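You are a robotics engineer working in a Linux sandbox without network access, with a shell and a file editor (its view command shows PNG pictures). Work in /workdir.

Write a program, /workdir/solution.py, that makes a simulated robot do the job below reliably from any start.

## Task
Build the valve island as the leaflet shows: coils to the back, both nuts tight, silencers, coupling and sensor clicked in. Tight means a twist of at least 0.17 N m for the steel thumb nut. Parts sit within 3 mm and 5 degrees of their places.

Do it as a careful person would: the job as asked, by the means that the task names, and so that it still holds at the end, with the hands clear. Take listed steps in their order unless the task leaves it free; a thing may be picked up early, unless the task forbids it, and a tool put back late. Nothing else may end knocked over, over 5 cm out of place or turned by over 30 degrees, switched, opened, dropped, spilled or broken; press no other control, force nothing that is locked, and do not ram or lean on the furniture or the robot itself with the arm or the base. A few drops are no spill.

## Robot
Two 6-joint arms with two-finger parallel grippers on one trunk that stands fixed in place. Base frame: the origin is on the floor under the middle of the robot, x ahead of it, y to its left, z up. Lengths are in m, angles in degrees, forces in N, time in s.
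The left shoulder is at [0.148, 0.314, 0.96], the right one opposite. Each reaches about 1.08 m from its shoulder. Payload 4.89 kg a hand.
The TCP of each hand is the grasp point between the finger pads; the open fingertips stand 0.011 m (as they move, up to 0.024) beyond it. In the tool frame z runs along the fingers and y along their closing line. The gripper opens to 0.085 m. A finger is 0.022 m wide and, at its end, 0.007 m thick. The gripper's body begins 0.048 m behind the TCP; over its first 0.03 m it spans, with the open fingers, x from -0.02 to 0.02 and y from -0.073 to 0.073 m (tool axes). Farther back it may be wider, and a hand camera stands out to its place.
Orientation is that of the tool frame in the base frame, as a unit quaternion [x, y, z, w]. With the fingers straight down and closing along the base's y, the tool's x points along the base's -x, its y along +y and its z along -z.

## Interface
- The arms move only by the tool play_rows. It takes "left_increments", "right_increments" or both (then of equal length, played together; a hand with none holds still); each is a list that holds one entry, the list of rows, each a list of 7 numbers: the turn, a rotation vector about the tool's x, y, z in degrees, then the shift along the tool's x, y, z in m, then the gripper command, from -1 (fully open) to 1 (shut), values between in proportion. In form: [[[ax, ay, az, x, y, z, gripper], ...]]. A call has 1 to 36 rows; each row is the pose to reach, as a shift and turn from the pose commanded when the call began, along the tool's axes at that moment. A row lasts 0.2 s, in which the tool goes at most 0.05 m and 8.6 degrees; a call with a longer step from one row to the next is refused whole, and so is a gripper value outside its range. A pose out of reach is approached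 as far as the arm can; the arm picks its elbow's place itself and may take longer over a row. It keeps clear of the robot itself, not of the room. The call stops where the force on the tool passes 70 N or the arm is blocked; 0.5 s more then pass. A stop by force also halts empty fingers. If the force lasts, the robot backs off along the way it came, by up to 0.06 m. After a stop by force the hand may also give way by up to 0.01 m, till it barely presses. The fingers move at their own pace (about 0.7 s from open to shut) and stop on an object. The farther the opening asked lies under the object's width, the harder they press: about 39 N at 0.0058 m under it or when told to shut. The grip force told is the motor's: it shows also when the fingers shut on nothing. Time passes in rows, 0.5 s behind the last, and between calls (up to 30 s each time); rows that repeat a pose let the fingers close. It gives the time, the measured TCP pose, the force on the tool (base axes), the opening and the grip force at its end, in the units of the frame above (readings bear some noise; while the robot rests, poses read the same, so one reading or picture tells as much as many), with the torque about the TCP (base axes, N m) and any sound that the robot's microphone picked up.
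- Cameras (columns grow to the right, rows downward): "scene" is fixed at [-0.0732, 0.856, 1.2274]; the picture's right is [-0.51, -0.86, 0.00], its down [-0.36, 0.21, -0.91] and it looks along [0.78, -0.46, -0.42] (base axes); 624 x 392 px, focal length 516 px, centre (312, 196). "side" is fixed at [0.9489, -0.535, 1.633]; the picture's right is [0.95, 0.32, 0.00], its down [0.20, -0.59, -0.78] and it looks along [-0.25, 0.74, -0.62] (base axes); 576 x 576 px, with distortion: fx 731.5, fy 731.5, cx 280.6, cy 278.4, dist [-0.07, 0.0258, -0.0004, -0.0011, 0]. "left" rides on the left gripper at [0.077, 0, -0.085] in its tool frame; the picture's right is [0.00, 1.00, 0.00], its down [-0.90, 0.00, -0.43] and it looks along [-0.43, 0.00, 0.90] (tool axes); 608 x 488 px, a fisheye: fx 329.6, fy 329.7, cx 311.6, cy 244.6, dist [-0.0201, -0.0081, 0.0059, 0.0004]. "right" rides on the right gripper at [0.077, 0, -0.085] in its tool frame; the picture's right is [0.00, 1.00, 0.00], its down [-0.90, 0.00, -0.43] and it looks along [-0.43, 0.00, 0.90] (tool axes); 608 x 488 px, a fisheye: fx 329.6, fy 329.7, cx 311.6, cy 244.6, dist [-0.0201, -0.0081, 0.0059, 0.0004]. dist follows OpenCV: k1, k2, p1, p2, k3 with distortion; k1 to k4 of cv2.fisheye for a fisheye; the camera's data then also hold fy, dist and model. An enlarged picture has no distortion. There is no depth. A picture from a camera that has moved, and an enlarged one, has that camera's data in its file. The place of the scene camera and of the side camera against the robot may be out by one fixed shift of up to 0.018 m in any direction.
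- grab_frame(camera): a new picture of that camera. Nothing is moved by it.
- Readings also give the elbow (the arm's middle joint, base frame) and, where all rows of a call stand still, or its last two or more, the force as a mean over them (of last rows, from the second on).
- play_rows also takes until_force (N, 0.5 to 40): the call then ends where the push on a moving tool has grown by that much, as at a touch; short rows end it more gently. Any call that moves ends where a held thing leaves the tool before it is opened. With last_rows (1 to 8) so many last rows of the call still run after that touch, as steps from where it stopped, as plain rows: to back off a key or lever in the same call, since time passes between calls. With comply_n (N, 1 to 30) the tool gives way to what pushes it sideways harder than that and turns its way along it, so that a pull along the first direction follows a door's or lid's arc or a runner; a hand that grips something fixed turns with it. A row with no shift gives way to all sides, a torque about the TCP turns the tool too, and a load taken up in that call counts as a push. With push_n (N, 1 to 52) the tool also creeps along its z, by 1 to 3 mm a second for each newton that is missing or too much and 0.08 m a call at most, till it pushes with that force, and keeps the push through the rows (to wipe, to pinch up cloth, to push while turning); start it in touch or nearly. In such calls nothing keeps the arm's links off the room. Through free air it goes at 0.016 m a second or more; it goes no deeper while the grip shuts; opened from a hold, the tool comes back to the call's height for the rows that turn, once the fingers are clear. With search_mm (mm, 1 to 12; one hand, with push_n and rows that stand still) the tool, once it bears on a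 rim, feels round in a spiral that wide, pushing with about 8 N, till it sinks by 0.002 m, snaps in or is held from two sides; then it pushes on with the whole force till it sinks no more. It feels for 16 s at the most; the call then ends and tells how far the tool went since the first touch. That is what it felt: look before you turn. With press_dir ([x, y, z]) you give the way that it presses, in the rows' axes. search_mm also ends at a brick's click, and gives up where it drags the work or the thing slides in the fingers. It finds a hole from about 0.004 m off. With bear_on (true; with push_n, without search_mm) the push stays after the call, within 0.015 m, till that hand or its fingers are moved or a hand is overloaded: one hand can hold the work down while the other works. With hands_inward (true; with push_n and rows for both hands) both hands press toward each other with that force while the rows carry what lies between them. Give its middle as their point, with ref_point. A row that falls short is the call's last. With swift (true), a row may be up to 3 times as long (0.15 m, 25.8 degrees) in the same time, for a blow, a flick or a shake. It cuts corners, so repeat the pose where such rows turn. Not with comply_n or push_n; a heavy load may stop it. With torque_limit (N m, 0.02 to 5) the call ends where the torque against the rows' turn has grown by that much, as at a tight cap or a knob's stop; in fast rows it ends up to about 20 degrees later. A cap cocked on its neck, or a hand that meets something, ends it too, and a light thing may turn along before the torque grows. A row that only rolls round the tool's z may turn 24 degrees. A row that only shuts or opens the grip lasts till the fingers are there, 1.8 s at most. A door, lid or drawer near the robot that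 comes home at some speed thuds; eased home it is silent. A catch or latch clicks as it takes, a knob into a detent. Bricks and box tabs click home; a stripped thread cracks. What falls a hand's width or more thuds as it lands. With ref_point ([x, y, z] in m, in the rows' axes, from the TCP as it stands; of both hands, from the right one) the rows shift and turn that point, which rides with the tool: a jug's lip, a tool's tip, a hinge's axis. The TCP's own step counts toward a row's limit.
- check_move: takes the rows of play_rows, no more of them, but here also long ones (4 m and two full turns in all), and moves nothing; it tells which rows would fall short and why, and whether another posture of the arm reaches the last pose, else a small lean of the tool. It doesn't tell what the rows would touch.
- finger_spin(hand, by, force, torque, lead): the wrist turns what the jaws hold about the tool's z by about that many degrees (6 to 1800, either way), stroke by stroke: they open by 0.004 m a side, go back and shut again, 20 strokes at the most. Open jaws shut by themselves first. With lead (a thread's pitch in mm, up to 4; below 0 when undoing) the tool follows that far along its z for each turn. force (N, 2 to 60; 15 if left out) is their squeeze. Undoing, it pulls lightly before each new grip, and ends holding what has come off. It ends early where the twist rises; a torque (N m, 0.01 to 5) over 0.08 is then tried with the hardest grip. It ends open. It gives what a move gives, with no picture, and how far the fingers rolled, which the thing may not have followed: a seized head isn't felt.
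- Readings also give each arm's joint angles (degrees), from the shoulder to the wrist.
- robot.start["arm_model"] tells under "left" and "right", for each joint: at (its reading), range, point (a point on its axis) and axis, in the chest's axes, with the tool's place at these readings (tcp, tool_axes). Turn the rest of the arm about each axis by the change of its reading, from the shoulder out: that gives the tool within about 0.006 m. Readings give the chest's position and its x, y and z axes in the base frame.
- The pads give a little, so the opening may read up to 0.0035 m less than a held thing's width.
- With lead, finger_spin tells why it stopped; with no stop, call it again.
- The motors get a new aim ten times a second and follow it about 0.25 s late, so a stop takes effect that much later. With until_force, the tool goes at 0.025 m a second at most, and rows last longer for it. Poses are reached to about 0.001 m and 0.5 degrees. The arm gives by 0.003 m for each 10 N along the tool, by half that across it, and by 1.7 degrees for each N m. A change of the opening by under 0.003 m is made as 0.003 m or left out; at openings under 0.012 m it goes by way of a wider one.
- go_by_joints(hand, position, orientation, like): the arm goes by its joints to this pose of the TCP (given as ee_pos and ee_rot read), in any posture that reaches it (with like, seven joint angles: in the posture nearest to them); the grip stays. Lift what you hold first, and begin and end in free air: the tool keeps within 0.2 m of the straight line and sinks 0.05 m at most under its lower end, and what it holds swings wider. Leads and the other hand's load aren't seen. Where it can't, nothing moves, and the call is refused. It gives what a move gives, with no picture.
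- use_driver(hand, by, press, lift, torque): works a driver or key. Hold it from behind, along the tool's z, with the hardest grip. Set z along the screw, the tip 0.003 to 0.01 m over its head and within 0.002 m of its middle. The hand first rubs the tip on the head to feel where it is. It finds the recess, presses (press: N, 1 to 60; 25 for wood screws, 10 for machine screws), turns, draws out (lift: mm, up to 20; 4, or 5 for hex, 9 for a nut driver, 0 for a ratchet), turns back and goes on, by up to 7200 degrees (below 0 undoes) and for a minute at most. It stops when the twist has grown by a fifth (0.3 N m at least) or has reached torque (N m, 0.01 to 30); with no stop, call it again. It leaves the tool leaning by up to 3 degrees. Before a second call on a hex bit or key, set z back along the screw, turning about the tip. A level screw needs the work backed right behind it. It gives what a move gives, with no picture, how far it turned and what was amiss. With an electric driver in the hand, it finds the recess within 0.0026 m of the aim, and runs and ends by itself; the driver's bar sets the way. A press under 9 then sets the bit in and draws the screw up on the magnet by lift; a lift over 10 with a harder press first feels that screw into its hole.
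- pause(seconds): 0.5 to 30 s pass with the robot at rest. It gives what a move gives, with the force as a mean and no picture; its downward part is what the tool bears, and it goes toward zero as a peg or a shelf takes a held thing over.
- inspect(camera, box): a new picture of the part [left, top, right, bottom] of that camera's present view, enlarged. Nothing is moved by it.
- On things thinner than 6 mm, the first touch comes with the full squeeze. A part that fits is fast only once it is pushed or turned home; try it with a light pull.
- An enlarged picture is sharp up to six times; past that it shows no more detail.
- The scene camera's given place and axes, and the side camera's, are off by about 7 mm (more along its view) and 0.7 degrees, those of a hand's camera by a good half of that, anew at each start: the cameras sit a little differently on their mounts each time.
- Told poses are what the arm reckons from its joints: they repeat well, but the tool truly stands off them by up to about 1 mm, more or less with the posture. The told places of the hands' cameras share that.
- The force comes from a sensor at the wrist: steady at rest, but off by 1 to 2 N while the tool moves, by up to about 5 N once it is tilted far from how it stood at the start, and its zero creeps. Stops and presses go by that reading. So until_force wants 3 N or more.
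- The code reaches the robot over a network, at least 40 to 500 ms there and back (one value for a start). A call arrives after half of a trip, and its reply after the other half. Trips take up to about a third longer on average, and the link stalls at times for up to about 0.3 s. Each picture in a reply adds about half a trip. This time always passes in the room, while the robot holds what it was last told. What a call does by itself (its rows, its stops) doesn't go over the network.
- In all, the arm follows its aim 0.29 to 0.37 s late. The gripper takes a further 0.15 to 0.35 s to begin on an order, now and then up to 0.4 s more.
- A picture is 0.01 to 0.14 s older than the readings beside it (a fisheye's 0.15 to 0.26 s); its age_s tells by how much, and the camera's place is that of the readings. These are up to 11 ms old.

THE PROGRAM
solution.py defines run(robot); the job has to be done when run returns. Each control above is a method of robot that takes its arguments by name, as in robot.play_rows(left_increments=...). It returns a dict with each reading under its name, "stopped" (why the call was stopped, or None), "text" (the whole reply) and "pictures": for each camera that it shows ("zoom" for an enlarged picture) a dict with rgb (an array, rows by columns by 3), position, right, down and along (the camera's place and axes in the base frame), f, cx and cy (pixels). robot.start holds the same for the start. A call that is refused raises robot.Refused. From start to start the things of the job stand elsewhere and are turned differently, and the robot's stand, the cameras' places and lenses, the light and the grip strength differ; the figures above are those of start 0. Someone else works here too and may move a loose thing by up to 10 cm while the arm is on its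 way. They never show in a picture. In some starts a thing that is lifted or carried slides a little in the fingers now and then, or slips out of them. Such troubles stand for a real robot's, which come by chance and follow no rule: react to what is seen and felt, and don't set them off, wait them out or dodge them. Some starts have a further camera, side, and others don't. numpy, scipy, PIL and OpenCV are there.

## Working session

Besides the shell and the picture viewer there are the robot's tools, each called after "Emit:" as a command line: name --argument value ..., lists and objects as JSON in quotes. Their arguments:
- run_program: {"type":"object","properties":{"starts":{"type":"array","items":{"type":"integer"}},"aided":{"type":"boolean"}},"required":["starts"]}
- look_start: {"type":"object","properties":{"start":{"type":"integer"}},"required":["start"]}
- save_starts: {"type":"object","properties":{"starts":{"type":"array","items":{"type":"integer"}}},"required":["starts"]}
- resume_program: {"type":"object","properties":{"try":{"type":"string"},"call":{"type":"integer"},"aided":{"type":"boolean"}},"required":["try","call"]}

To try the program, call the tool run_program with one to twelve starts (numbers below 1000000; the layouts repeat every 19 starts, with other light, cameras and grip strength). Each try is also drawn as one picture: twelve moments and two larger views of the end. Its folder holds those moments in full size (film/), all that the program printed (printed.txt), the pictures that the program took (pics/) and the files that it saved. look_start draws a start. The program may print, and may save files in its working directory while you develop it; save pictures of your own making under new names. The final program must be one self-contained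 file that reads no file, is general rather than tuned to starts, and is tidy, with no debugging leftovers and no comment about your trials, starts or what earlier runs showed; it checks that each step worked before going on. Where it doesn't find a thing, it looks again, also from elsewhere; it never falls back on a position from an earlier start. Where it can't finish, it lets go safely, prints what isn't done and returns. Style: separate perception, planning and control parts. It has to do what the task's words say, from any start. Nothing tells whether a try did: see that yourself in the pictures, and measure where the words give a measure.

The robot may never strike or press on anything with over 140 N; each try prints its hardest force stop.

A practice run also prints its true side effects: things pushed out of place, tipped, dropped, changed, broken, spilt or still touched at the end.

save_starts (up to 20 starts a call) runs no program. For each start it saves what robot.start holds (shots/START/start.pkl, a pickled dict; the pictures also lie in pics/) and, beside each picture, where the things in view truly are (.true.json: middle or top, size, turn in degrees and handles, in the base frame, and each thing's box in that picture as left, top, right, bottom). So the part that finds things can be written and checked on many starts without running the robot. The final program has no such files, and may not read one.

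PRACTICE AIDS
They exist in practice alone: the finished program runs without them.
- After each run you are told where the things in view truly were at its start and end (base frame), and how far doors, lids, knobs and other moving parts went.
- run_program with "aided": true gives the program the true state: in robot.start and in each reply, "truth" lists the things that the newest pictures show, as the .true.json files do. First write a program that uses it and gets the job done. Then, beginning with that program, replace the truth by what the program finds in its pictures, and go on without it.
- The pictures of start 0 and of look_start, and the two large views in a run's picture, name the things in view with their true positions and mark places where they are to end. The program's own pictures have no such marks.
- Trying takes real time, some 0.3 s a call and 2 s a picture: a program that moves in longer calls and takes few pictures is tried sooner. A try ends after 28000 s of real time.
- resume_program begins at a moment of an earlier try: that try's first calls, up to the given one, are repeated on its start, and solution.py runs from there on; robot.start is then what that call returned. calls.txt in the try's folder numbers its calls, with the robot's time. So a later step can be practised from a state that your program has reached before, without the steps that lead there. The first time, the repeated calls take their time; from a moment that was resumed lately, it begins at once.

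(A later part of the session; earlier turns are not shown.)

View /workdir/tmp/m_scene.png

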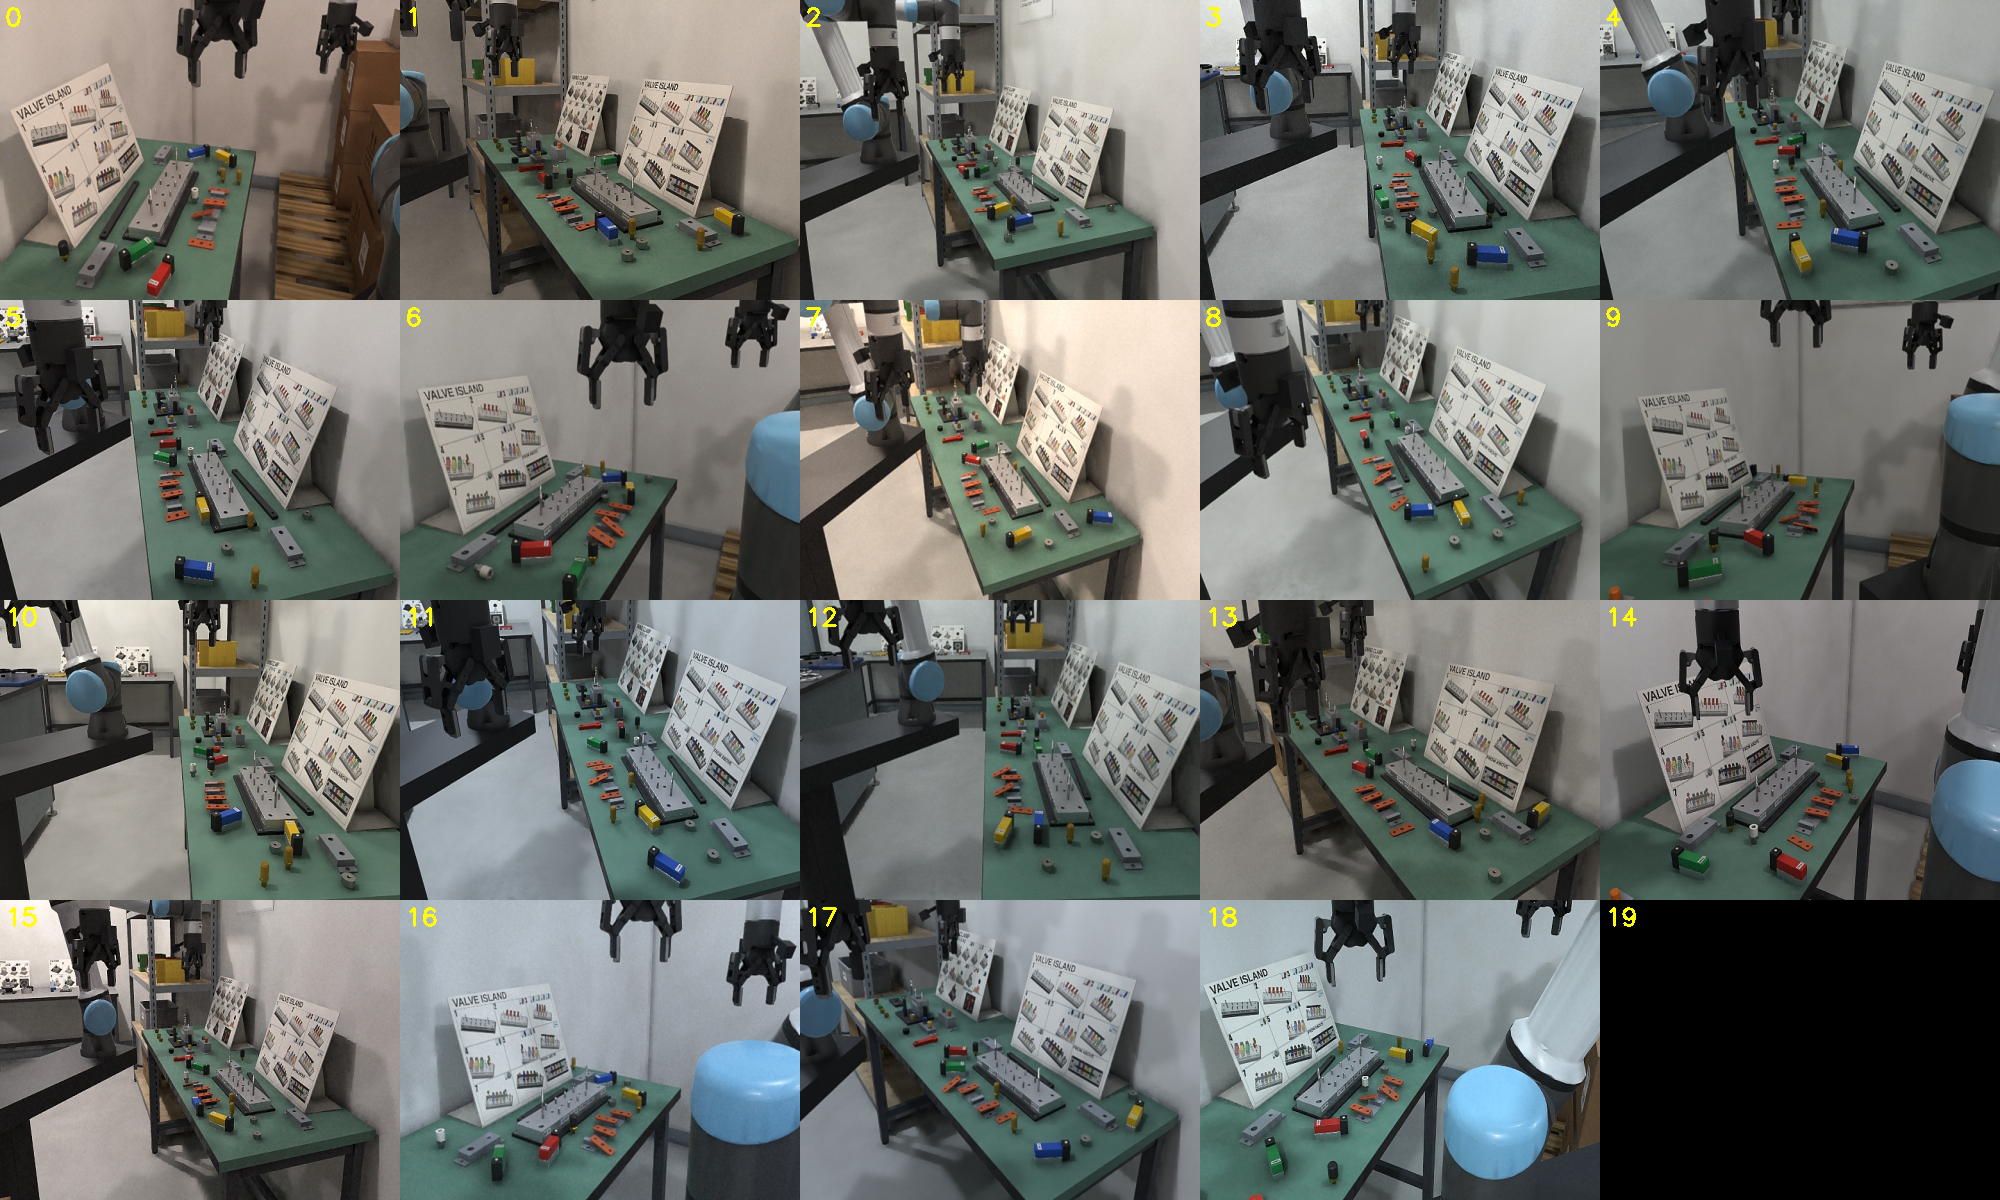

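View /workdir/tmp/m_left.png

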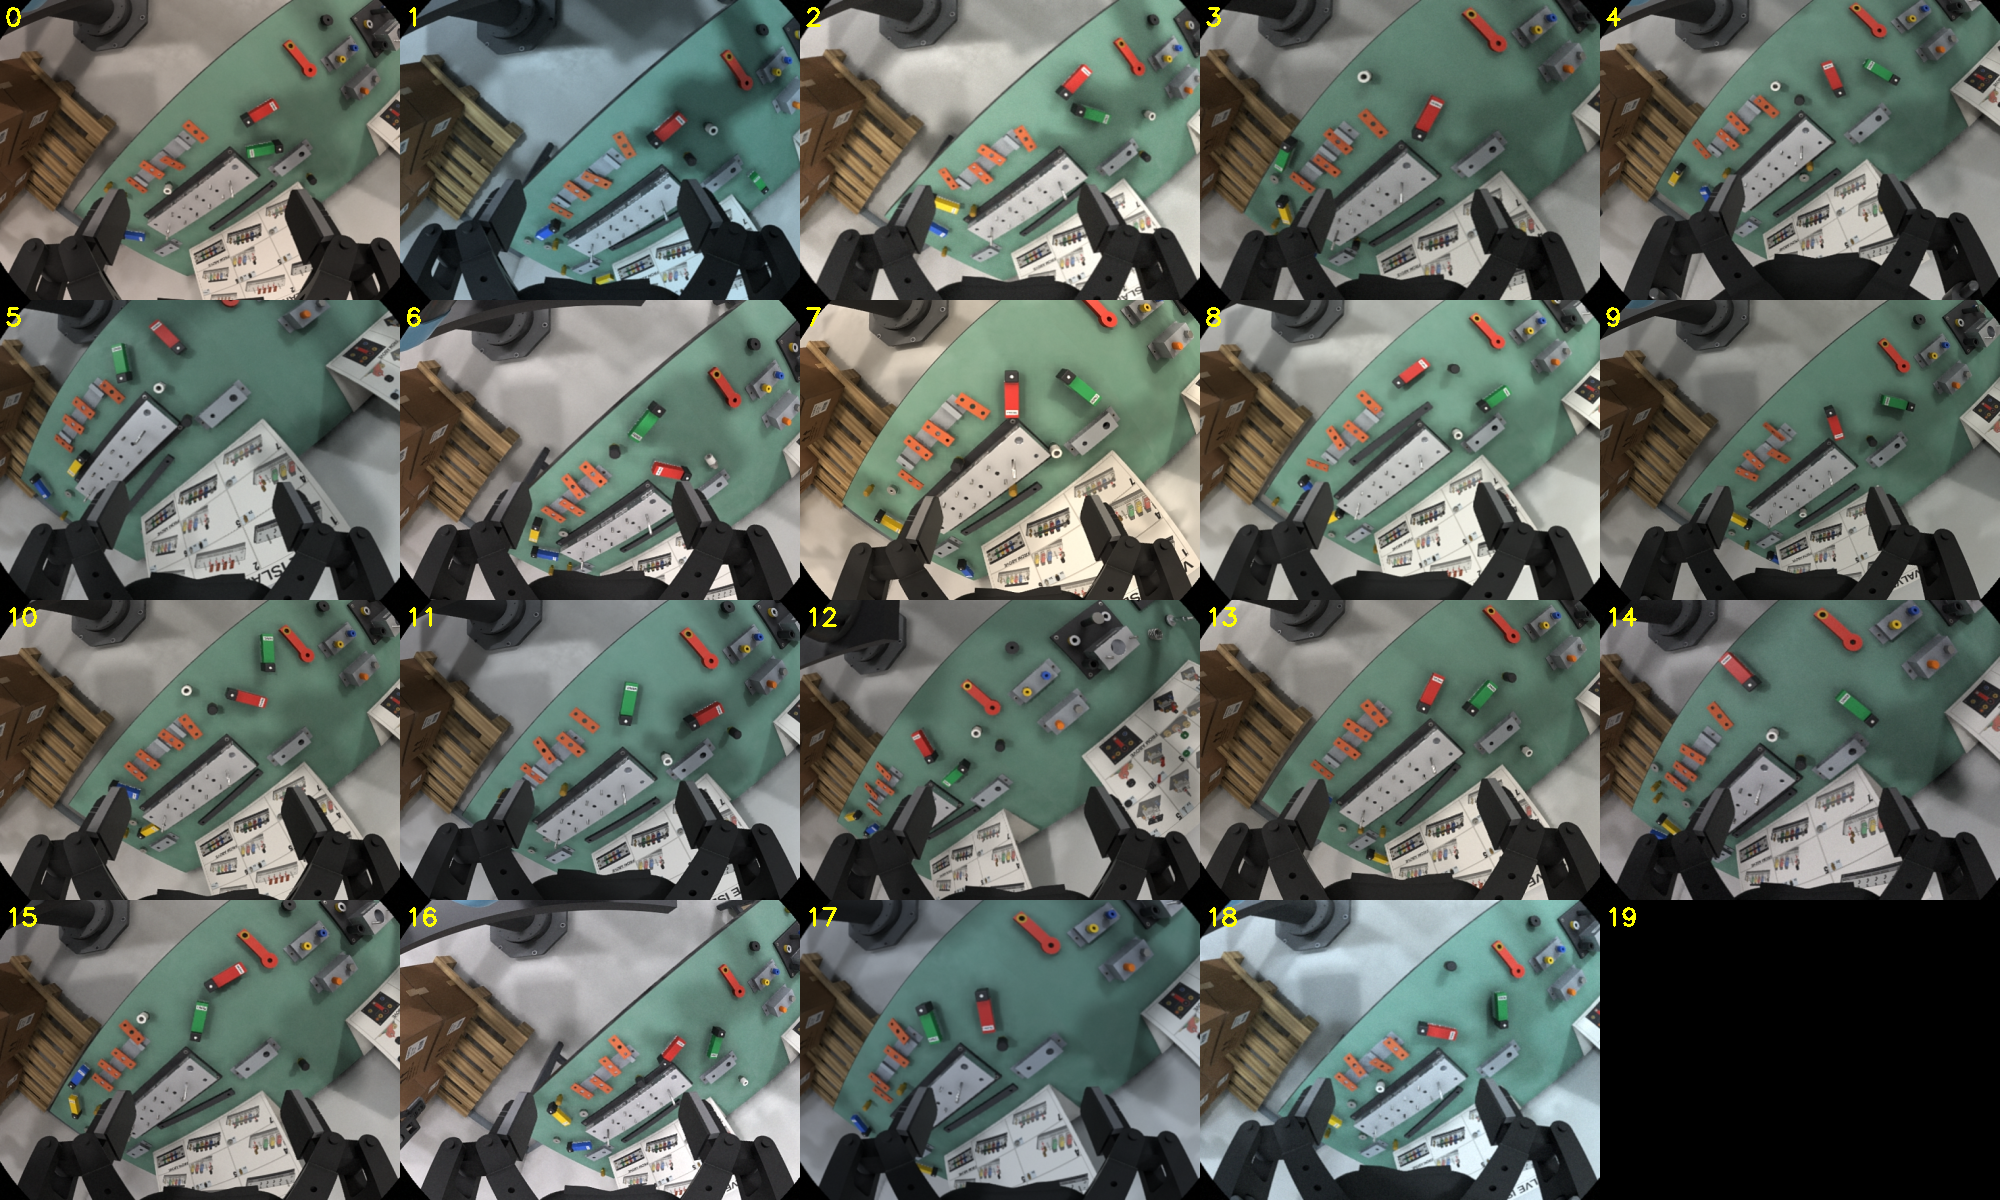

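```bash
cd /workdir && cat > tmp/tr.py <<'E'
import json,glob,pickle
for s in range(19):
    d=pickle.load(open(f'shots/{s}/start.pkl','rb'))
    T={}
    for f in glob.glob(f'shots/{s}/pics/*.true.json'):
        for t in json.load(open(f))['things']:
            T[(t['name'],tuple(t['centre']))]=t
    print('==',s,d['left_ee_pos'],d['right_ee_pos'],list(d['pictures']),d['chest position'], d['pictures']['left']['f'])
    print('  '+' | '.join(f"{k[0].split()[0][:3] if 'valve' in k[0].split()[-1] else k[0].split()[-1][:4]} {t['centre'][0]:.3f},{t['centre'][1]:.3f},{t['centre'][2]:.3f} y{t['yaw']:.0f}"+(f" T{t['tilt']}" if t['tilt'] else '') for k,t in sorted(T.items())))
E
python3 tmp/tr.py
```

```text
== 0 [0.3983, 0.5275, 1.0925] [0.5607, 0.0016, 1.0118] ['scene', 'right', 'left', 'side'] [0.0001, -0.0, 0.9602] 329.6
  blu 0.843,0.302,0.740 y175 | arm 0.308,0.725,0.727 y-45 | sile 0.643,0.276,0.741 y118 | sile 0.679,0.312,0.741 y111 | gre 0.524,0.658,0.740 y12 | bar 0.725,0.627,0.725 y-41 | sens 0.613,0.799,0.742 y-134 | red 0.436,0.638,0.740 y-144 | nut 0.722,0.291,0.728 y180 | nut 0.832,0.184,0.728 y-105 | coup 0.638,0.438,0.739 y138 | gask 0.491,0.506,0.722 y-45 | gask 0.569,0.454,0.735 y-49 T24 | gask 0.588,0.402,0.736 y-40 | gask 0.646,0.351,0.724 y-46 T12 | yel 0.763,0.242,0.740 y104
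== 1 [0.3833, 0.4636, 1.0283] [0.5599, 0.0149, 1.0885] ['scene', 'right', 'left', 'side'] [0.0, 0.0002, 0.96] 329.6
  blu 0.724,0.318,0.740 y43 | arm 0.308,0.725,0.727 y-45 | sile 0.784,0.330,0.741 y104 | sile 0.934,0.331,0.741 y-123 | gre 0.582,0.854,0.740 y-39 | bar 0.742,0.571,0.725 y-50 | sens 0.503,0.633,0.742 y18 | red 0.439,0.577,0.740 y-133 | nut 0.793,0.244,0.728 y-161 | nut 0.812,0.300,0.728 y41 | coup 0.435,0.668,0.739 y-122 | gask 0.483,0.503,0.722 y-60 | gask 0.559,0.447,0.736 y-29 | gask 0.590,0.404,0.736 y-45 | gask 0.666,0.357,0.722 y-37 | yel 0.996,0.454,0.740 y-140
== 2 [0.4184, 0.465, 1.0568] [0.4681, 0.0752, 1.0294] ['scene', 'right', 'left', 'side'] [-0.0, 0.0, 0.96] 329.6
  blu 0.783,0.267,0.740 y140 | arm 0.308,0.725,0.727 y-45 | sile 0.706,0.386,0.741 y142 | sile 0.908,0.274,0.741 y-20 | gre 0.444,0.638,0.740 y167 | bar 0.731,0.590,0.725 y-40 | sens 0.546,0.804,0.742 y-137 | red 0.378,0.595,0.740 y-128 | nut 0.777,0.189,0.728 y62 | nut 1.013,0.510,0.728 y4 | coup 0.436,0.786,0.739 y123 | gask 0.511,0.508,0.724 y-57 T12 | gask 0.545,0.437,0.736 y-38 | gask 0.594,0.411,0.736 y-51 | gask 0.618,0.332,0.724 y-63 T4 | yel 0.687,0.311,0.740 y156
== 3 [0.4605, 0.5888, 1.0018] [0.5542, 0.0809, 1.0152] ['scene', 'right', 'left', 'side'] [0.0001, 0.0, 0.96] 329.6
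  blu 0.873,0.302,0.740 y121 | arm 0.308,0.725,0.727 y-45 | sile 0.775,0.239,0.741 y108 | sile 0.846,0.203,0.741 y127 | gre 0.553,0.347,0.740 y56 | bar 0.762,0.586,0.725 y-45 | sens 0.822,0.466,0.742 y14 | red 0.476,0.627,0.740 y-114 | nut 0.623,0.291,0.728 y76 | nut 0.693,0.389,0.728 y-98 | coup 0.401,0.527,0.739 y-103 | gask 0.494,0.533,0.722 y-51 | gask 0.529,0.464,0.725 y-48 | gask 0.586,0.431,0.725 y-44 | gask 0.626,0.368,0.736 y-45 | yel 0.717,0.292,0.740 y84
== 4 [0.4135, 0.5253, 1.0918] [0.5546, 0.0808, 1.0172] ['scene', 'right', 'left', 'side'] [-0.0, -0.0, 0.9599] 329.6
  blu 0.716,0.245,0.740 y-80 | arm 0.237,0.654,0.727 y-45 | sile 0.590,0.532,0.749 y50 | sile 0.619,0.322,0.741 y128 | gre 0.359,0.681,0.740 y-27 | bar 0.706,0.519,0.725 y-46 | sens 0.426,0.510,0.742 y56 | red 0.380,0.579,0.740 y-67 | nut 0.639,0.519,0.728 y88 | nut 0.816,0.221,0.728 y123 | coup 0.394,0.463,0.739 y-103 | gask 0.447,0.437,0.725 y-47 T5 | gask 0.482,0.369,0.736 y-52 | gask 0.524,0.338,0.736 y-49 | gask 0.557,0.253,0.722 y-58 | yel 0.634,0.157,0.740 y47
== 5 [0.4696, 0.6297, 1.0598] [0.5601, 0.0132, 1.0072] ['scene', 'right', 'left', 'side'] [0.0002, 0.0001, 0.9601] 329.6
  blu 0.717,0.143,0.740 y112 | sile 0.759,0.341,0.741 y85 | sile 0.832,0.191,0.741 y172 | gre 0.391,0.474,0.740 y-82 | bar 0.707,0.485,0.725 y142 | leaf 0.717,0.656,0.863 y-44 | sens 0.516,0.598,0.742 y32 | red 0.346,0.565,0.740 y-50 | nut 0.741,0.243,0.728 y-112 | nut 0.873,0.459,0.728 y65 | coup 0.447,0.548,0.739 y146 | gask 0.453,0.440,0.724 y-48 T4 | gask 0.482,0.371,0.736 y-45 | gask 0.521,0.333,0.736 y-39 | gask 0.577,0.280,0.724 y-40 T9 | yel 0.628,0.323,0.740 y44
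== 6 [0.3446, 0.4895, 1.018] [0.5594, 0.0341, 1.0513] ['scene', 'right', 'left', 'side'] [0.0002, 0.0, 0.9601] 329.6
  blu 0.803,0.313,0.740 y168 | arm 0.308,0.725,0.727 y-45 | sile 0.879,0.378,0.741 y165 | sile 0.909,0.313,0.741 y29 | gre 0.383,0.565,0.740 y56 | bar 0.708,0.623,0.725 y-44 | sens 0.442,0.509,0.742 y-81 | red 0.493,0.626,0.740 y-15 | nut 0.703,0.382,0.728 y24 | nut 0.791,0.196,0.728 y-179 | coup 0.480,0.724,0.730 y129 T92 | gask 0.503,0.467,0.735 y-48 T26 | gask 0.537,0.424,0.735 y-47 T24 | gask 0.601,0.416,0.736 y-44 | gask 0.626,0.368,0.736 y-45 | yel 0.689,0.310,0.740 y69
== 7 [0.4403, 0.5022, 1.0054] [0.4738, 0.03, 1.1014] ['scene', 'right', 'left', 'side'] [-0.0001, 0.0001, 0.96] 329.6
  blu 0.953,0.379,0.740 y105 | sile 0.606,0.514,0.749 y-167 | sile 0.633,0.177,0.741 y-10 | gre 0.398,0.622,0.740 y145 | bar 0.697,0.482,0.725 y-47 | leaf 0.733,0.630,0.863 y-43 | sens 0.550,0.412,0.742 y-138 | red 0.414,0.510,0.740 y91 | nut 0.635,0.240,0.728 y141 | nut 0.830,0.220,0.728 y55 | coup 0.521,0.589,0.739 y143 | gask 0.440,0.443,0.724 y-37 T8 | gask 0.489,0.379,0.736 y-40 | gask 0.519,0.334,0.736 y-45 | gask 0.608,0.292,0.722 y-44 | yel 0.743,0.198,0.740 y143
== 8 [0.4661, 0.5491, 1.0942] [0.5602, 0.0155, 1.0075] ['scene', 'right', 'left', 'side'] [0.0001, 0.0, 0.9599] 329.6
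  blu 0.725,0.293,0.740 y115 | arm 0.308,0.725,0.727 y-45 | sile 0.788,0.150,0.741 y-136 | sile 0.985,0.454,0.741 y-161 | gre 0.467,0.744,0.740 y-140 | bar 0.568,0.512,0.725 y-50 | sens 0.404,0.647,0.742 y-36 | red 0.417,0.562,0.740 y-140 | nut 0.835,0.246,0.728 y-63 | nut 0.935,0.309,0.728 y-79 | coup 0.555,0.665,0.739 y-23 | gask 0.485,0.473,0.725 y-47 T5 | gask 0.553,0.441,0.736 y-45 | gask 0.570,0.391,0.734 y-52 T22 | gask 0.655,0.323,0.722 y-20 | yel 0.830,0.339,0.740 y34
== 9 [0.4173, 0.5201, 1.1093] [0.5596, 0.0102, 1.0679] ['scene', 'right', 'left', 'side'] [-0.0002, 0.0001, 0.9598] 329.6
  blu 1.030,0.423,0.740 y134 | arm 0.308,0.725,0.727 y-45 | sile 0.697,0.307,0.741 y89 | sile 0.946,0.325,0.741 y64 | gre 0.424,0.736,0.740 y-9 | bar 0.762,0.585,0.725 y-45 | sens 0.524,0.682,0.742 y179 | red 0.480,0.590,0.740 y111 | nut 0.819,0.219,0.728 y-9 | nut 0.892,0.278,0.728 y-118 | coup 0.753,0.521,0.747 y-49 | gask 0.507,0.453,0.732 y-38 T43 | gask 0.575,0.463,0.732 y-44 T19 | gask 0.585,0.399,0.736 y-51 | gask 0.630,0.374,0.736 y-28 | yel 0.809,0.326,0.740 y-38
== 10 [0.4312, 0.5361, 1.0866] [0.4742, 0.0172, 1.0975] ['scene', 'right', 'left', 'side'] [-0.0, -0.0, 0.9598] 329.6
  blu 0.682,0.329,0.740 y161 | arm 0.308,0.725,0.727 y-45 | sile 0.852,0.217,0.741 y-49 | sile 0.866,0.291,0.741 y-139 | gre 0.337,0.656,0.740 y-85 | bar 0.724,0.597,0.725 y-38 | sens 0.461,0.550,0.742 y92 | red 0.436,0.617,0.740 y167 | nut 0.820,0.323,0.728 y52 | nut 0.974,0.324,0.728 y22 | coup 0.421,0.501,0.739 y-35 | gask 0.510,0.505,0.725 y-54 T10 | gask 0.542,0.462,0.725 y-41 | gask 0.590,0.405,0.736 y-45 | gask 0.625,0.368,0.736 y-50 | yel 0.840,0.368,0.740 y-141
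== 11 [0.4221, 0.5479, 1.0355] [0.5601, 0.0087, 1.0492] ['scene', 'right', 'left', 'side'] [-0.0, 0.0001, 0.9599] 329.6
  blu 0.824,0.224,0.740 y80 | arm 0.308,0.725,0.727 y-45 | sile 0.627,0.458,0.741 y136 | sile 0.652,0.300,0.741 y-7 | gre 0.427,0.588,0.740 y-98 | bar 0.756,0.585,0.725 y-47 | sens 0.480,0.819,0.742 y-99 | red 0.446,0.741,0.740 y-147 | nut 0.831,0.382,0.728 y140 | nut 0.905,0.316,0.728 y117 | coup 0.545,0.671,0.739 y-21 | gask 0.468,0.508,0.722 y-42 | gask 0.516,0.480,0.736 y-46 | gask 0.531,0.423,0.733 y-50 T21 | gask 0.597,0.385,0.725 y-45 | yel 0.728,0.342,0.740 y60
== 12 [0.3048, 0.7771, 1.0851] [0.467, 0.0835, 1.0648] ['scene', 'right', 'left', 'side'] [0.0, -0.0001, 0.9599] 329.6
  blu 0.753,0.310,0.740 y-145 | sile 0.825,0.336,0.741 y120 | sile 0.931,0.293,0.741 y146 | gre 0.493,0.659,0.740 y45 | bar 0.698,0.611,0.725 y-49 | sens 0.414,0.764,0.742 y177 | red 0.418,0.594,0.740 y-68 | nut 0.829,0.239,0.728 y82 | nut 0.867,0.384,0.728 y117 | coup 0.382,0.715,0.739 y-21 | gask 0.500,0.451,0.732 y-35 T19 | gask 0.553,0.441,0.736 y-45 | gask 0.576,0.380,0.733 y-36 T21 | gask 0.665,0.350,0.722 y-57 | fitt 0.292,0.815,0.743 y-45 | yel 0.699,0.248,0.740 y22
== 13 [0.4771, 0.5288, 1.0608] [0.5544, 0.0817, 1.0321] ['scene', 'right', 'left', 'side'] [-0.0002, 0.0001, 0.9599] 329.6
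  blu 0.767,0.317,0.740 y-125 | arm 0.308,0.725,0.727 y-45 | sile 0.842,0.412,0.741 y148 | sile 0.855,0.470,0.741 y-62 | gre 0.475,0.677,0.740 y-126 | bar 0.741,0.581,0.725 y145 | sens 0.425,0.735,0.742 y85 | red 0.469,0.578,0.740 y-113 | nut 0.861,0.352,0.728 y-34 | nut 0.877,0.226,0.728 y-96 | coup 0.597,0.811,0.739 y-157 | gask 0.512,0.472,0.736 y-52 | gask 0.549,0.435,0.736 y-40 | gask 0.592,0.408,0.736 y-43 | gask 0.658,0.333,0.722 y-47 | yel 0.996,0.447,0.740 y145
== 14 [0.4462, 0.6701, 1.0133] [0.473, 0.04, 1.0078] ['scene', 'right', 'left', 'side'] [0.0001, 0.0, 0.96] 329.6
  blu 0.858,0.209,0.740 y-20 | arm 0.308,0.725,0.727 y-45 | sile 0.637,0.301,0.741 y71 | sile 0.677,0.288,0.741 y-137 | gre 0.451,0.757,0.740 y-39 | bar 0.729,0.561,0.725 y136 | sens 0.559,0.661,0.742 y-115 | red 0.381,0.563,0.740 y-50 | nut 0.585,0.313,0.728 y157 | nut 0.697,0.371,0.728 y-108 | coup 0.501,0.613,0.739 y35 | gask 0.468,0.509,0.722 y-56 | gask 0.547,0.437,0.736 y-36 | gask 0.591,0.405,0.736 y-42 | gask 0.625,0.366,0.736 y-45 | yel 0.790,0.276,0.740 y127
== 15 [0.4163, 0.6269, 1.0645] [0.4734, 0.018, 1.1092] ['scene', 'right', 'left', 'side'] [-0.0001, -0.0001, 0.9601] 329.6
  blu 0.607,0.303,0.740 y-137 | arm 0.308,0.725,0.727 y-45 | sile 0.695,0.392,0.741 y-52 | sile 0.723,0.328,0.741 y13 | gre 0.461,0.612,0.740 y-101 | bar 0.723,0.593,0.725 y125 | sens 0.564,0.848,0.742 y-99 | red 0.369,0.661,0.740 y-146 | nut 0.801,0.322,0.728 y172 | nut 0.839,0.243,0.728 y97 | coup 0.451,0.503,0.739 y-33 | gask 0.488,0.469,0.731 y-53 T37 | gask 0.553,0.441,0.736 y-45 | gask 0.583,0.398,0.736 y-44 | gask 0.626,0.368,0.736 y-45 | yel 0.721,0.247,0.740 y-102
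== 16 [0.3668, 0.4245, 1.1069] [0.4659, 0.0879, 1.0165] ['scene', 'right', 'left', 'side'] [-0.0001, 0.0, 0.9598] 329.6
  blu 0.865,0.339,0.740 y-166 | sile 0.650,0.301,0.741 y162 | sile 1.050,0.415,0.741 y-97 | gre 0.473,0.695,0.740 y85 | bar 0.765,0.562,0.725 y-41 | sens 0.582,0.509,0.742 y-167 | red 0.497,0.579,0.740 y-122 | nut 0.710,0.362,0.728 y-51 | nut 0.850,0.263,0.728 y-180 | coup 0.599,0.829,0.739 y-23 | gask 0.490,0.457,0.732 y-48 T18 | gask 0.543,0.435,0.736 y-51 | gask 0.601,0.414,0.736 y-43 | gask 0.623,0.364,0.736 y-41 | yel 0.710,0.293,0.740 y123
== 17 [0.4382, 0.6726, 1.0239] [0.4729, 0.0383, 1.109] ['scene', 'right', 'left', 'side'] [0.0003, -0.0001, 0.9599] 329.6
  blu 0.809,0.229,0.740 y-76 | arm 0.308,0.725,0.727 y-45 | sile 0.639,0.435,0.741 y-45 | sile 0.710,0.301,0.741 y-127 | gre 0.476,0.533,0.740 y103 | bar 0.717,0.603,0.725 y-48 | sens 0.519,0.666,0.742 y-47 | red 0.454,0.637,0.740 y98 | nut 0.888,0.294,0.728 y22 | nut 1.034,0.511,0.728 y115 | coup 0.670,0.866,0.739 y25 | gask 0.495,0.457,0.733 y-44 T20 | gask 0.554,0.441,0.736 y-44 | gask 0.629,0.369,0.736 y-49 | gask 0.682,0.354,0.722 y-45 | yel 1.022,0.398,0.740 y-25
== 18 [0.3996, 0.5086, 1.0717] [0.4734, 0.0149, 1.1083] ['scene', 'right', 'left', 'side'] [-0.0, -0.0, 0.96] 329.6
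  blu 0.770,0.182,0.740 y52 | arm 0.308,0.725,0.727 y-45 | sile 0.828,0.271,0.741 y-165 | sile 0.870,0.480,0.741 y-172 | gre 0.424,0.711,0.740 y-79 | bar 0.748,0.582,0.725 y-34 | sens 0.335,0.593,0.742 y14 | red 0.478,0.574,0.740 y169 | nut 0.701,0.367,0.728 y110 | nut 0.845,0.379,0.728 y157 | coup 0.626,0.451,0.739 y130 | gask 0.525,0.489,0.736 y-48 | gask 0.571,0.393,0.734 y-52 T23 | gask 0.572,0.456,0.734 y-50 T22 | gask 0.621,0.365,0.736 y-48 | yel 0.752,0.292,0.740 y136
```

```bash
cd /workdir && cat > solution.py <<'E'
import numpy as np, pickle, cv2
from scipy.spatial.transform import Rotation as Rot
def down(yaw):
    return Rot.from_euler('z',yaw,degrees=True)*Rot.from_quat([0,1,0,0])
def move(robot,st,hand,p,R,g=-1):
    p0=np.array(st[hand+'_ee_pos']);R0=Rot.from_quat(st[hand+'_ee_rot'])
    d=R0.inv().apply(np.array(p)-p0); rv=(R0.inv()*R).as_rotvec(degrees=True)
    n=int(max(np.linalg.norm(d)/0.045,np.linalg.norm(rv)/8,1))+1
    rows=[list(rv*(i+1)/n)+list(d*(i+1)/n)+[g] for i in range(n)]
    return robot.play_rows(**{hand+'_increments':[rows]})
def run(robot):
    st=robot.start
    r=robot.inspect(camera='side',box=[330,90,520,320]); print(r['text']); print({k:(v if k!='rgb' else v.shape) for k,v in r['pictures']['zoom'].items()})
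    st=move(robot,st,'left',[0.66,0.50,0.95],down(45)); print(st['text'], st.keys(), st['pictures'].keys())
    r=robot.grab_frame(camera='left'); print(r['text'])
    r=robot.inspect(camera='left',box=[150,100,450,340]); print(r['text']); print({k:(v if k!='rgb' else v.shape) for k,v in r['pictures']['zoom'].items()})
    r=robot.inspect(camera='left',box=[260,160,360,240]); print({k:(v if k!='rgb' else v.shape) for k,v in r['pictures']['zoom'].items()})
    R=down(45)*Rot.from_euler('y',-35,degrees=True)
    st=move(robot,st,'left',[0.62,0.52,1.0],R); print(st['text'])
    r=robot.grab_frame(camera='left')
    for b in ([100,20,500,340],[150,60,330,200],[290,60,470,200],[150,170,330,310],[290,170,470,310]):
        r=robot.inspect(camera='left',box=b)
E
```

```text
(no output)
```

Emit:
run_program --starts '[0]' --aided true

```text
start 0: the program ran to its end; ended at 7 s after 12 calls; force stops 0; side effects: none; picture: runs/002_start0/film.png
truly, at the start (base frame, m): valve gasket middle [0.491, 0.506, 0.722], turned -45.0 degrees; blue valve middle [0.843, 0.302, 0.74], turned 175.0 degrees; valve gasket middle [0.569, 0.454, 0.735], turned -49.0 degrees; red valve middle [0.436, 0.638, 0.74], turned -144.0 degrees; valve gasket middle [0.588, 0.402, 0.736], turned -40.0 degrees; yellow valve middle [0.763, 0.242, 0.74], turned 104.0 degrees; valve gasket middle [0.646, 0.351, 0.724], turned -46.0 degrees; green valve middle [0.524, 0.658, 0.74], turned 12.0 degrees; hold down bar middle [0.725, 0.627, 0.725], turned -41.0 degrees; steel thumb nut middle [0.722, 0.291, 0.728], turned 180.0 degrees; steel thumb nut middle [0.832, 0.184, 0.728], turned -105.0 degrees; exhaust silencer middle [0.643, 0.276, 0.741], turned 118.0 degrees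; exhaust silencer middle [0.679, 0.312, 0.741], turned 111.0 degrees; supply coupling middle [0.638, 0.438, 0.739], turned 138.0 degrees; pressure sensor middle [0.613, 0.799, 0.742], turned -134.0 degrees; clamp arm middle [0.308, 0.725, 0.727], turned -45.0 degrees
truly, at the end (base frame, m): valve gasket middle [0.491, 0.506, 0.722], turned -45.0 degrees; blue valve middle [0.843, 0.302, 0.74], turned 175.0 degrees; valve gasket middle [0.569, 0.454, 0.735], turned -49.0 degrees; red valve middle [0.436, 0.638, 0.74], turned -144.0 degrees; valve gasket middle [0.588, 0.402, 0.736], turned -40.0 degrees; yellow valve middle [0.763, 0.242, 0.74], turned 104.0 degrees; valve gasket middle [0.646, 0.351, 0.724], turned -46.0 degrees; green valve middle [0.524, 0.658, 0.74], turned 12.0 degrees; hold down bar middle [0.725, 0.627, 0.725], turned -41.0 degrees; steel thumb nut middle [0.722, 0.291, 0.728], turned 180.0 degrees; steel thumb nut middle [0.832, 0.184, 0.728], turned -105.0 degrees; exhaust silencer middle [0.643, 0.276, 0.741], turned 118.0 degrees; exhaust silencer middle [0.679, 0.312, 0.741], turned 111.0 degrees; supply coupling middle [0.638, 0.438, 0.739], turned 138.0 degrees; pressure sensor middle [0.613, 0.799, 0.742], turned -134.0 degrees; leaflet middle [0.834, 0.676, 0.863], turned -45.0 degrees
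s: 2.5
left_ee_pos: [0.66, 0.4997, 0.9492]
left_ee_rot: [-0.382, 0.924, 0.0, -0.003]
left_force: [-0.4, -0.3, 0.1]
left_ft_torque: [0.04, -0.07, 0.0]
left_opening: 0.0851
left_grip_force: 0.1
left_joint angles: [-20.4, 19.0, 0.0, 96.7, 115.3, 89.9, 24.5]
left_elbow: [0.1919, 0.4621, 1.362]
right_ee_pos: [0.5609, 0.0014, 1.0118]
right_ee_rot: [0.001, 1.0, 0.0, 0.0]
right_force: [-0.6, -0.5, -0.2]
right_ft_torque: [0.07, -0.08, 0.0]
right_opening: 0.0851
right_grip_force: 0.1
right_joint angles: [28.3, 22.3, 0.0, 82.4, 104.6, 90.0, 28.3]
right_elbow: [0.1991, -0.3369, 1.353]
left joints allow a turn about the tool's z of: [200.0, -150.0]
chest position: [0.0002, 0.0001, 0.9602]
chest axes: [[1.0, -0.0001, 0.0], [0.0001, 1.0, -0.0001], [0.0, 0.0001, 1.0]] dict_keys(['stopped', 'text', 'time_s', 'left_ee_pos', 'left_ee_rot', 'left_force', 'left_ft_torque', 'left_opening', 'left_grip_force', 'left_joint angles', 'left_elbow', 'right_ee_pos', 'right_ee_rot', 'right_force', 'right_ft_torque', 'right_opening', 'right_grip_force', 'right_joint angles', 'right_elbow', "left joints allow a turn about the tool's z of", 'chest position', 'chest axes', 'truth', 'pictures']) dict_keys([])
taken
1.73 times; it has an f, cx and cy of its own
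{'position': array([0.6057, 0.4468, 1.0346]), 'right': array([-0.7055,  0.7087,  0.0011]), 'down': array([0.6411, 0.6374, 0.4273]), 'along': array([ 0.3021,  0.3022, -0.9041]), 'f': 568.7, 'cx': 331.6, 'cy': 359.0, 'age_s': 0.16, 'rgb': (608, 608, 3)}
{'position': array([0.6057, 0.4469, 1.0346]), 'right': array([-0.7055,  0.7087,  0.0011]), 'down': array([0.6411, 0.6374, 0.4274]), 'along': array([ 0.3023,  0.3022, -0.904 ]), 'f': 1941.4, 'cx': 313.8, 'cy': 574.4, 'age_s': 0.16, 'rgb': (608, 608, 3)}
time_s: 5.2
left_ee_pos: [0.62, 0.52, 1.0008]
left_ee_rot: [-0.364, 0.881, 0.115, 0.28]
left_force: [0.6, 0.8, -0.9]
left_ft_torque: [0.06, 0.0, 0.01]
left_opening: 0.0851
left_grip_force: 0.1
left_joint angles: [-17.1, 6.0, 0.0, 121.3, 159.2, 105.5, 23.4]
left_elbow: [0.1039, 0.426, 1.3831]
right_ee_pos: [0.5606, 0.0017, 1.0118]
right_ee_rot: [0.0, 1.0, 0.0, 0.0]
right_force: [0.1, -0.5, 0.0]
right_ft_torque: [0.09, 0.0, 0.0]
right_opening: 0.0851
right_grip_force: 0.1
right_joint angles: [28.3, 22.3, 0.0, 82.3, 104.6, 90.0, 28.3]
right_elbow: [0.1991, -0.3369, 1.353]
left joints allow a turn about the tool's z of: [190.0, -150.0]
chest position: [0.0001, -0.0, 0.9602]
chest axes: [[1.0, 0.0001, 0.0], [-0.0001, 1.0, 0.0], [0.0, 0.0, 1.0]]
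```

```bash
cd /workdir && ls -R runs/002_start0; head -30 runs/002_start0/printed.txt; cat runs/002_start0/calls.txt
```

```text
runs/002_start0:
calls.txt
film
film.png
pics
printed.txt
solution.py

runs/002_start0/film:
00_0s.png
01_0s.png
02_0s.png
03_5s.png
04_5s.png
05_5s.png
06_5s.png
07_5s.png
08_5s.png
09_7s.png
10_7s.png
11_7s.png

runs/002_start0/pics:
000_left.json
000_left.png
000_right.json
000_right.png
000_scene.json
000_scene.png
000_side.json
000_side.png
001_zoom.json
001_zoom.png
003_left.json
003_left.png
004_zoom.json
004_zoom.png
005_zoom.json
005_zoom.png
008_left.json
008_left.png
009_zoom.json
009_zoom.png
010_zoom.json
010_zoom.png
011_zoom.json
011_zoom.png
012_zoom.json
012_zoom.png
013_zoom.json
013_zoom.png
2.48 times; it has an f, cx and cy of its own
{'position': array([ 0.9489, -0.535 ,  1.633 ]), 'right': array([0.9483, 0.3173, 0.    ]), 'down': array([ 0.1969, -0.5887, -0.784 ]), 'along': array([-0.2487,  0.7435, -0.6207]), 'f': 1810.7, 'cx': -73.4, 'cy': 471.9, 'age_s': 0.096, 'rgb': (576, 576, 3)}
time_s: 2.5
left_ee_pos: [0.66, 0.4997, 0.9492]
left_ee_rot: [-0.382, 0.924, 0.0, -0.003]
left_force: [-0.4, -0.3, 0.1]
left_ft_torque: [0.04, -0.07, 0.0]
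left_opening: 0.0851
left_grip_force: 0.1
left_joint angles: [-20.4, 19.0, 0.0, 96.7, 115.3, 89.9, 24.5]
left_elbow: [0.1919, 0.4621, 1.362]
right_ee_pos: [0.5609, 0.0014, 1.0118]
right_ee_rot: [0.001, 1.0, 0.0, 0.0]
right_force: [-0.6, -0.5, -0.2]
right_ft_torque: [0.07, -0.08, 0.0]
right_opening: 0.0851
right_grip_force: 0.1
right_joint angles: [28.3, 22.3, 0.0, 82.4, 104.6, 90.0, 28.3]
right_elbow: [0.1991, -0.3369, 1.353]
left joints allow a turn about the tool's z of: [200.0, -150.0]
chest position: [0.0002, 0.0001, 0.9602]
chest axes: [[1.0, -0.0001, 0.0], [0.0001, 1.0, -0.0001], [0.0, 0.0001, 1.0]] dict_keys(['stopped', 'text', 'time_s', 'left_ee_pos', 'left_ee_rot', 'left_force', 'left_ft_torque', 'left_opening', 'left_grip_force', 'left_joint angles', 'left_elbow', 'right_ee_pos', 'right_ee_rot', 'right_force', 'right_ft_torque', 'right_opening', 'right_grip_force', 'right_joint angles', 'right_elbow', "left joints allow a turn about the tool's z of", 'chest position', 'chest axes', 'truth', 'pictures']) dict_keys([])
taken
1.73 times; it has an f, cx and cy of its own
{'position': array([0.6057, 0.4468, 1.0346]), 'right': array([-0.7055,  0.7087,  0.0011]), 'down': array([0.6411, 0.6374, 0.4273]), 'along': array([ 0.3021,  0.3022, -0.9041]), 'f': 568.7, 'cx': 331.6, 'cy': 359.0, 'age_s': 0.16, 'rgb': (608, 608, 3)}
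{'position': array([0.6057, 0.4469, 1.0346]), 'right': array([-0.7055,  0.7087,  0.0011]), 'down': array([0.6411, 0.6374, 0.4274]), 'along': array([ 0.3023,  0.3022, -0.904 ]), 'f': 1941.4, 'cx': 313.8, 'cy': 574.4, 'age_s': 0.16, 'rgb': (608, 608, 3)}
time_s: 5.2
left_ee_pos: [0.62, 0.52, 1.0008]
left_ee_rot: [-0.364, 0.881, 0.115, 0.28]
left_force: [0.6, 0.8, -0.9]
1 0.1 s inspect
2 2.5 s play_rows
3 2.8 s grab_frame
4 3.0 s inspect
5 3.3 s inspect
6 5.2 s play_rows
7 5.3 s grab_frame
8 5.6 s inspect
9 5.9 s inspect
10 6.2 s inspect
11 6.4 s inspect
12 6.7 s inspect
```

View /workdir/runs/002_start0/pics/003_left.png

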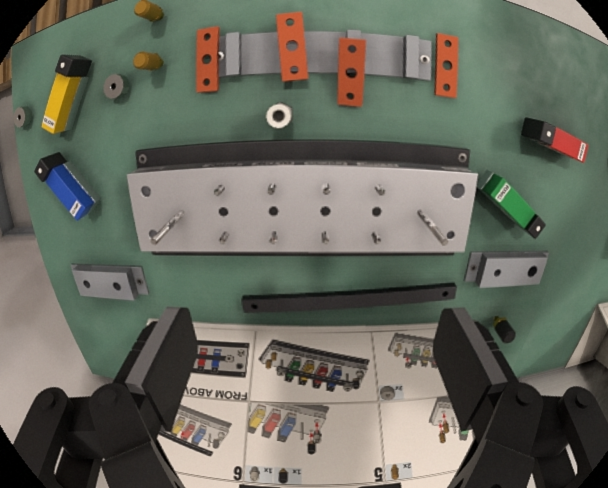

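View /workdir/runs/002_start0/pics/004_zoom.png

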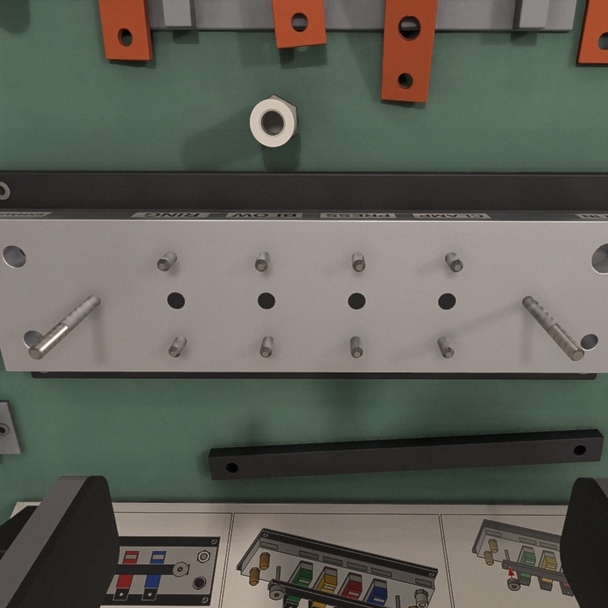

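View /workdir/runs/002_start0/pics/008_left.png

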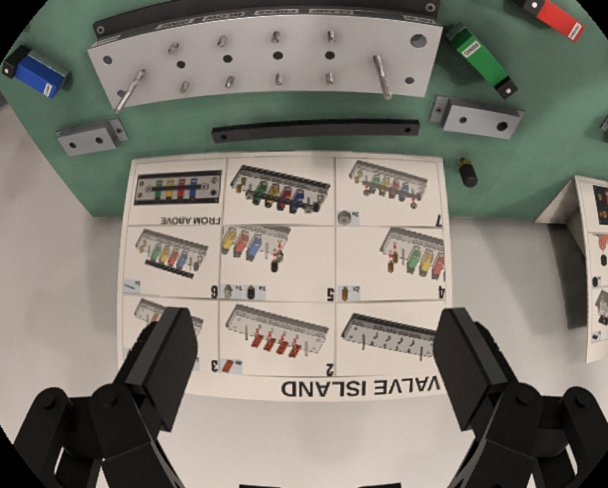

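View /workdir/runs/002_start0/pics/001_zoom.png

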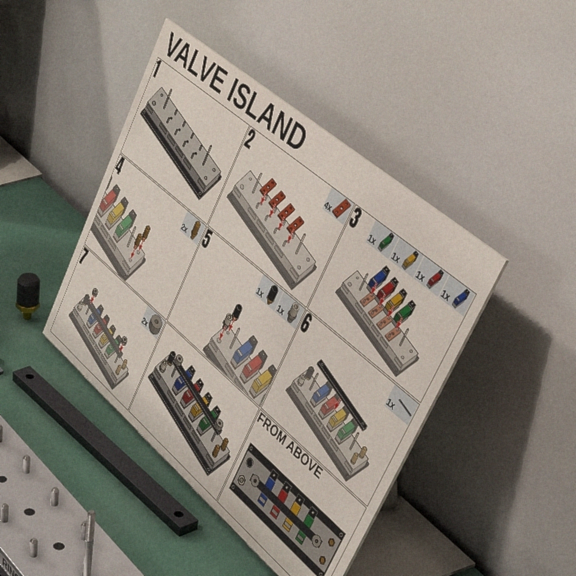

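```bash
cd /workdir && cat > solution.py <<'E'
import numpy as np, pickle, cv2
from scipy.spatial.transform import Rotation as Rot
def down(yaw):
    return Rot.from_euler('z',yaw,degrees=True)*Rot.from_quat([0,1,0,0])
def move(robot,st,hand,p,R,g=-1):
    p0=np.array(st[hand+'_ee_pos']);R0=Rot.from_quat(st[hand+'_ee_rot'])
    d=R0.inv().apply(np.array(p)-p0); rv=(R0.inv()*R).as_rotvec(degrees=True)
    n=int(max(np.linalg.norm(d)/0.045,np.linalg.norm(rv)/8,1))+1
    rows=[list(rv*(i+1)/n)+list(d*(i+1)/n)+[g] for i in range(n)]
    return robot.play_rows(**{hand+'_increments':[rows]})
def run(robot):
    st=robot.start
    R=down(45)*Rot.from_euler('y',-35,degrees=True)
    st=move(robot,st,'left',[0.62,0.52,1.0],R)
    for b in ([330,150,450,230],[220,150,340,230],[120,150,230,230],[335,225,455,305],[220,225,340,305],[115,222,225,302],[330,298,450,378],[215,298,340,378]):
        r=robot.inspect(camera='left',box=b)
    R=down(45)*Rot.from_euler('y',-50,degrees=True)
    st=move(robot,st,'left',[0.66,0.44,1.0],R)
    r=robot.grab_frame(camera='left')
    r=robot.inspect(camera='left',box=[180,150,420,330])
    R=down(45)*Rot.from_euler('y',-30,degrees=True)
    st=move(robot,st,'left',[0.60,0.44,0.84],R)
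    r=robot.grab_frame(camera='left')
    r=robot.inspect(camera='left',box=[100,100,320,280])
    r=robot.inspect(camera='left',box=[300,100,520,280])
E
```

```text
(no output)
```

Emit:
run_program --starts '[0]'

```text
start 0: the program ran to its end; ended at 9 s after 16 calls; force stops 0; side effects: none; picture: runs/003_start0/film.png
truly, at the start (base frame, m): valve gasket middle [0.491, 0.506, 0.722], turned -45.0 degrees; blue valve middle [0.843, 0.302, 0.74], turned 175.0 degrees; valve gasket middle [0.569, 0.454, 0.735], turned -49.0 degrees; red valve middle [0.436, 0.638, 0.74], turned -144.0 degrees; valve gasket middle [0.588, 0.402, 0.736], turned -40.0 degrees; yellow valve middle [0.763, 0.242, 0.74], turned 104.0 degrees; valve gasket middle [0.646, 0.351, 0.724], turned -46.0 degrees; green valve middle [0.524, 0.658, 0.74], turned 12.0 degrees; hold down bar middle [0.725, 0.627, 0.725], turned -41.0 degrees; steel thumb nut middle [0.722, 0.291, 0.728], turned 180.0 degrees; steel thumb nut middle [0.832, 0.184, 0.728], turned -105.0 degrees; exhaust silencer middle [0.643, 0.276, 0.741], turned 118.0 degrees; exhaust silencer middle [0.679, 0.312, 0.741], turned 111.0 degrees; supply coupling middle [0.638, 0.438, 0.739], turned 138.0 degrees; pressure sensor middle [0.613, 0.799, 0.742], turned -134.0 degrees; clamp arm middle [0.308, 0.725, 0.727], turned -45.0 degrees
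truly, at the end (base frame, m): valve gasket middle [0.491, 0.506, 0.722], turned -45.0 degrees; blue valve middle [0.843, 0.302, 0.74], turned 175.0 degrees; valve gasket middle [0.569, 0.454, 0.735], turned -49.0 degrees; red valve middle [0.436, 0.638, 0.74], turned -144.0 degrees; valve gasket middle [0.588, 0.402, 0.736], turned -40.0 degrees; yellow valve middle [0.763, 0.242, 0.74], turned 104.0 degrees; valve gasket middle [0.646, 0.351, 0.724], turned -46.0 degrees; green valve middle [0.524, 0.658, 0.74], turned 12.0 degrees; hold down bar middle [0.725, 0.627, 0.725], turned -41.0 degrees; steel thumb nut middle [0.722, 0.291, 0.728], turned 180.0 degrees; steel thumb nut middle [0.832, 0.184, 0.728], turned -105.0 degrees; exhaust silencer middle [0.643, 0.276, 0.741], turned 118.0 degrees; exhaust silencer middle [0.679, 0.312, 0.741], turned 111.0 degrees; supply coupling middle [0.638, 0.438, 0.739], turned 138.0 degrees; pressure sensor middle [0.613, 0.799, 0.742], turned -134.0 degrees; leaflet middle [0.834, 0.676, 0.863], turned -45.0 degrees
```

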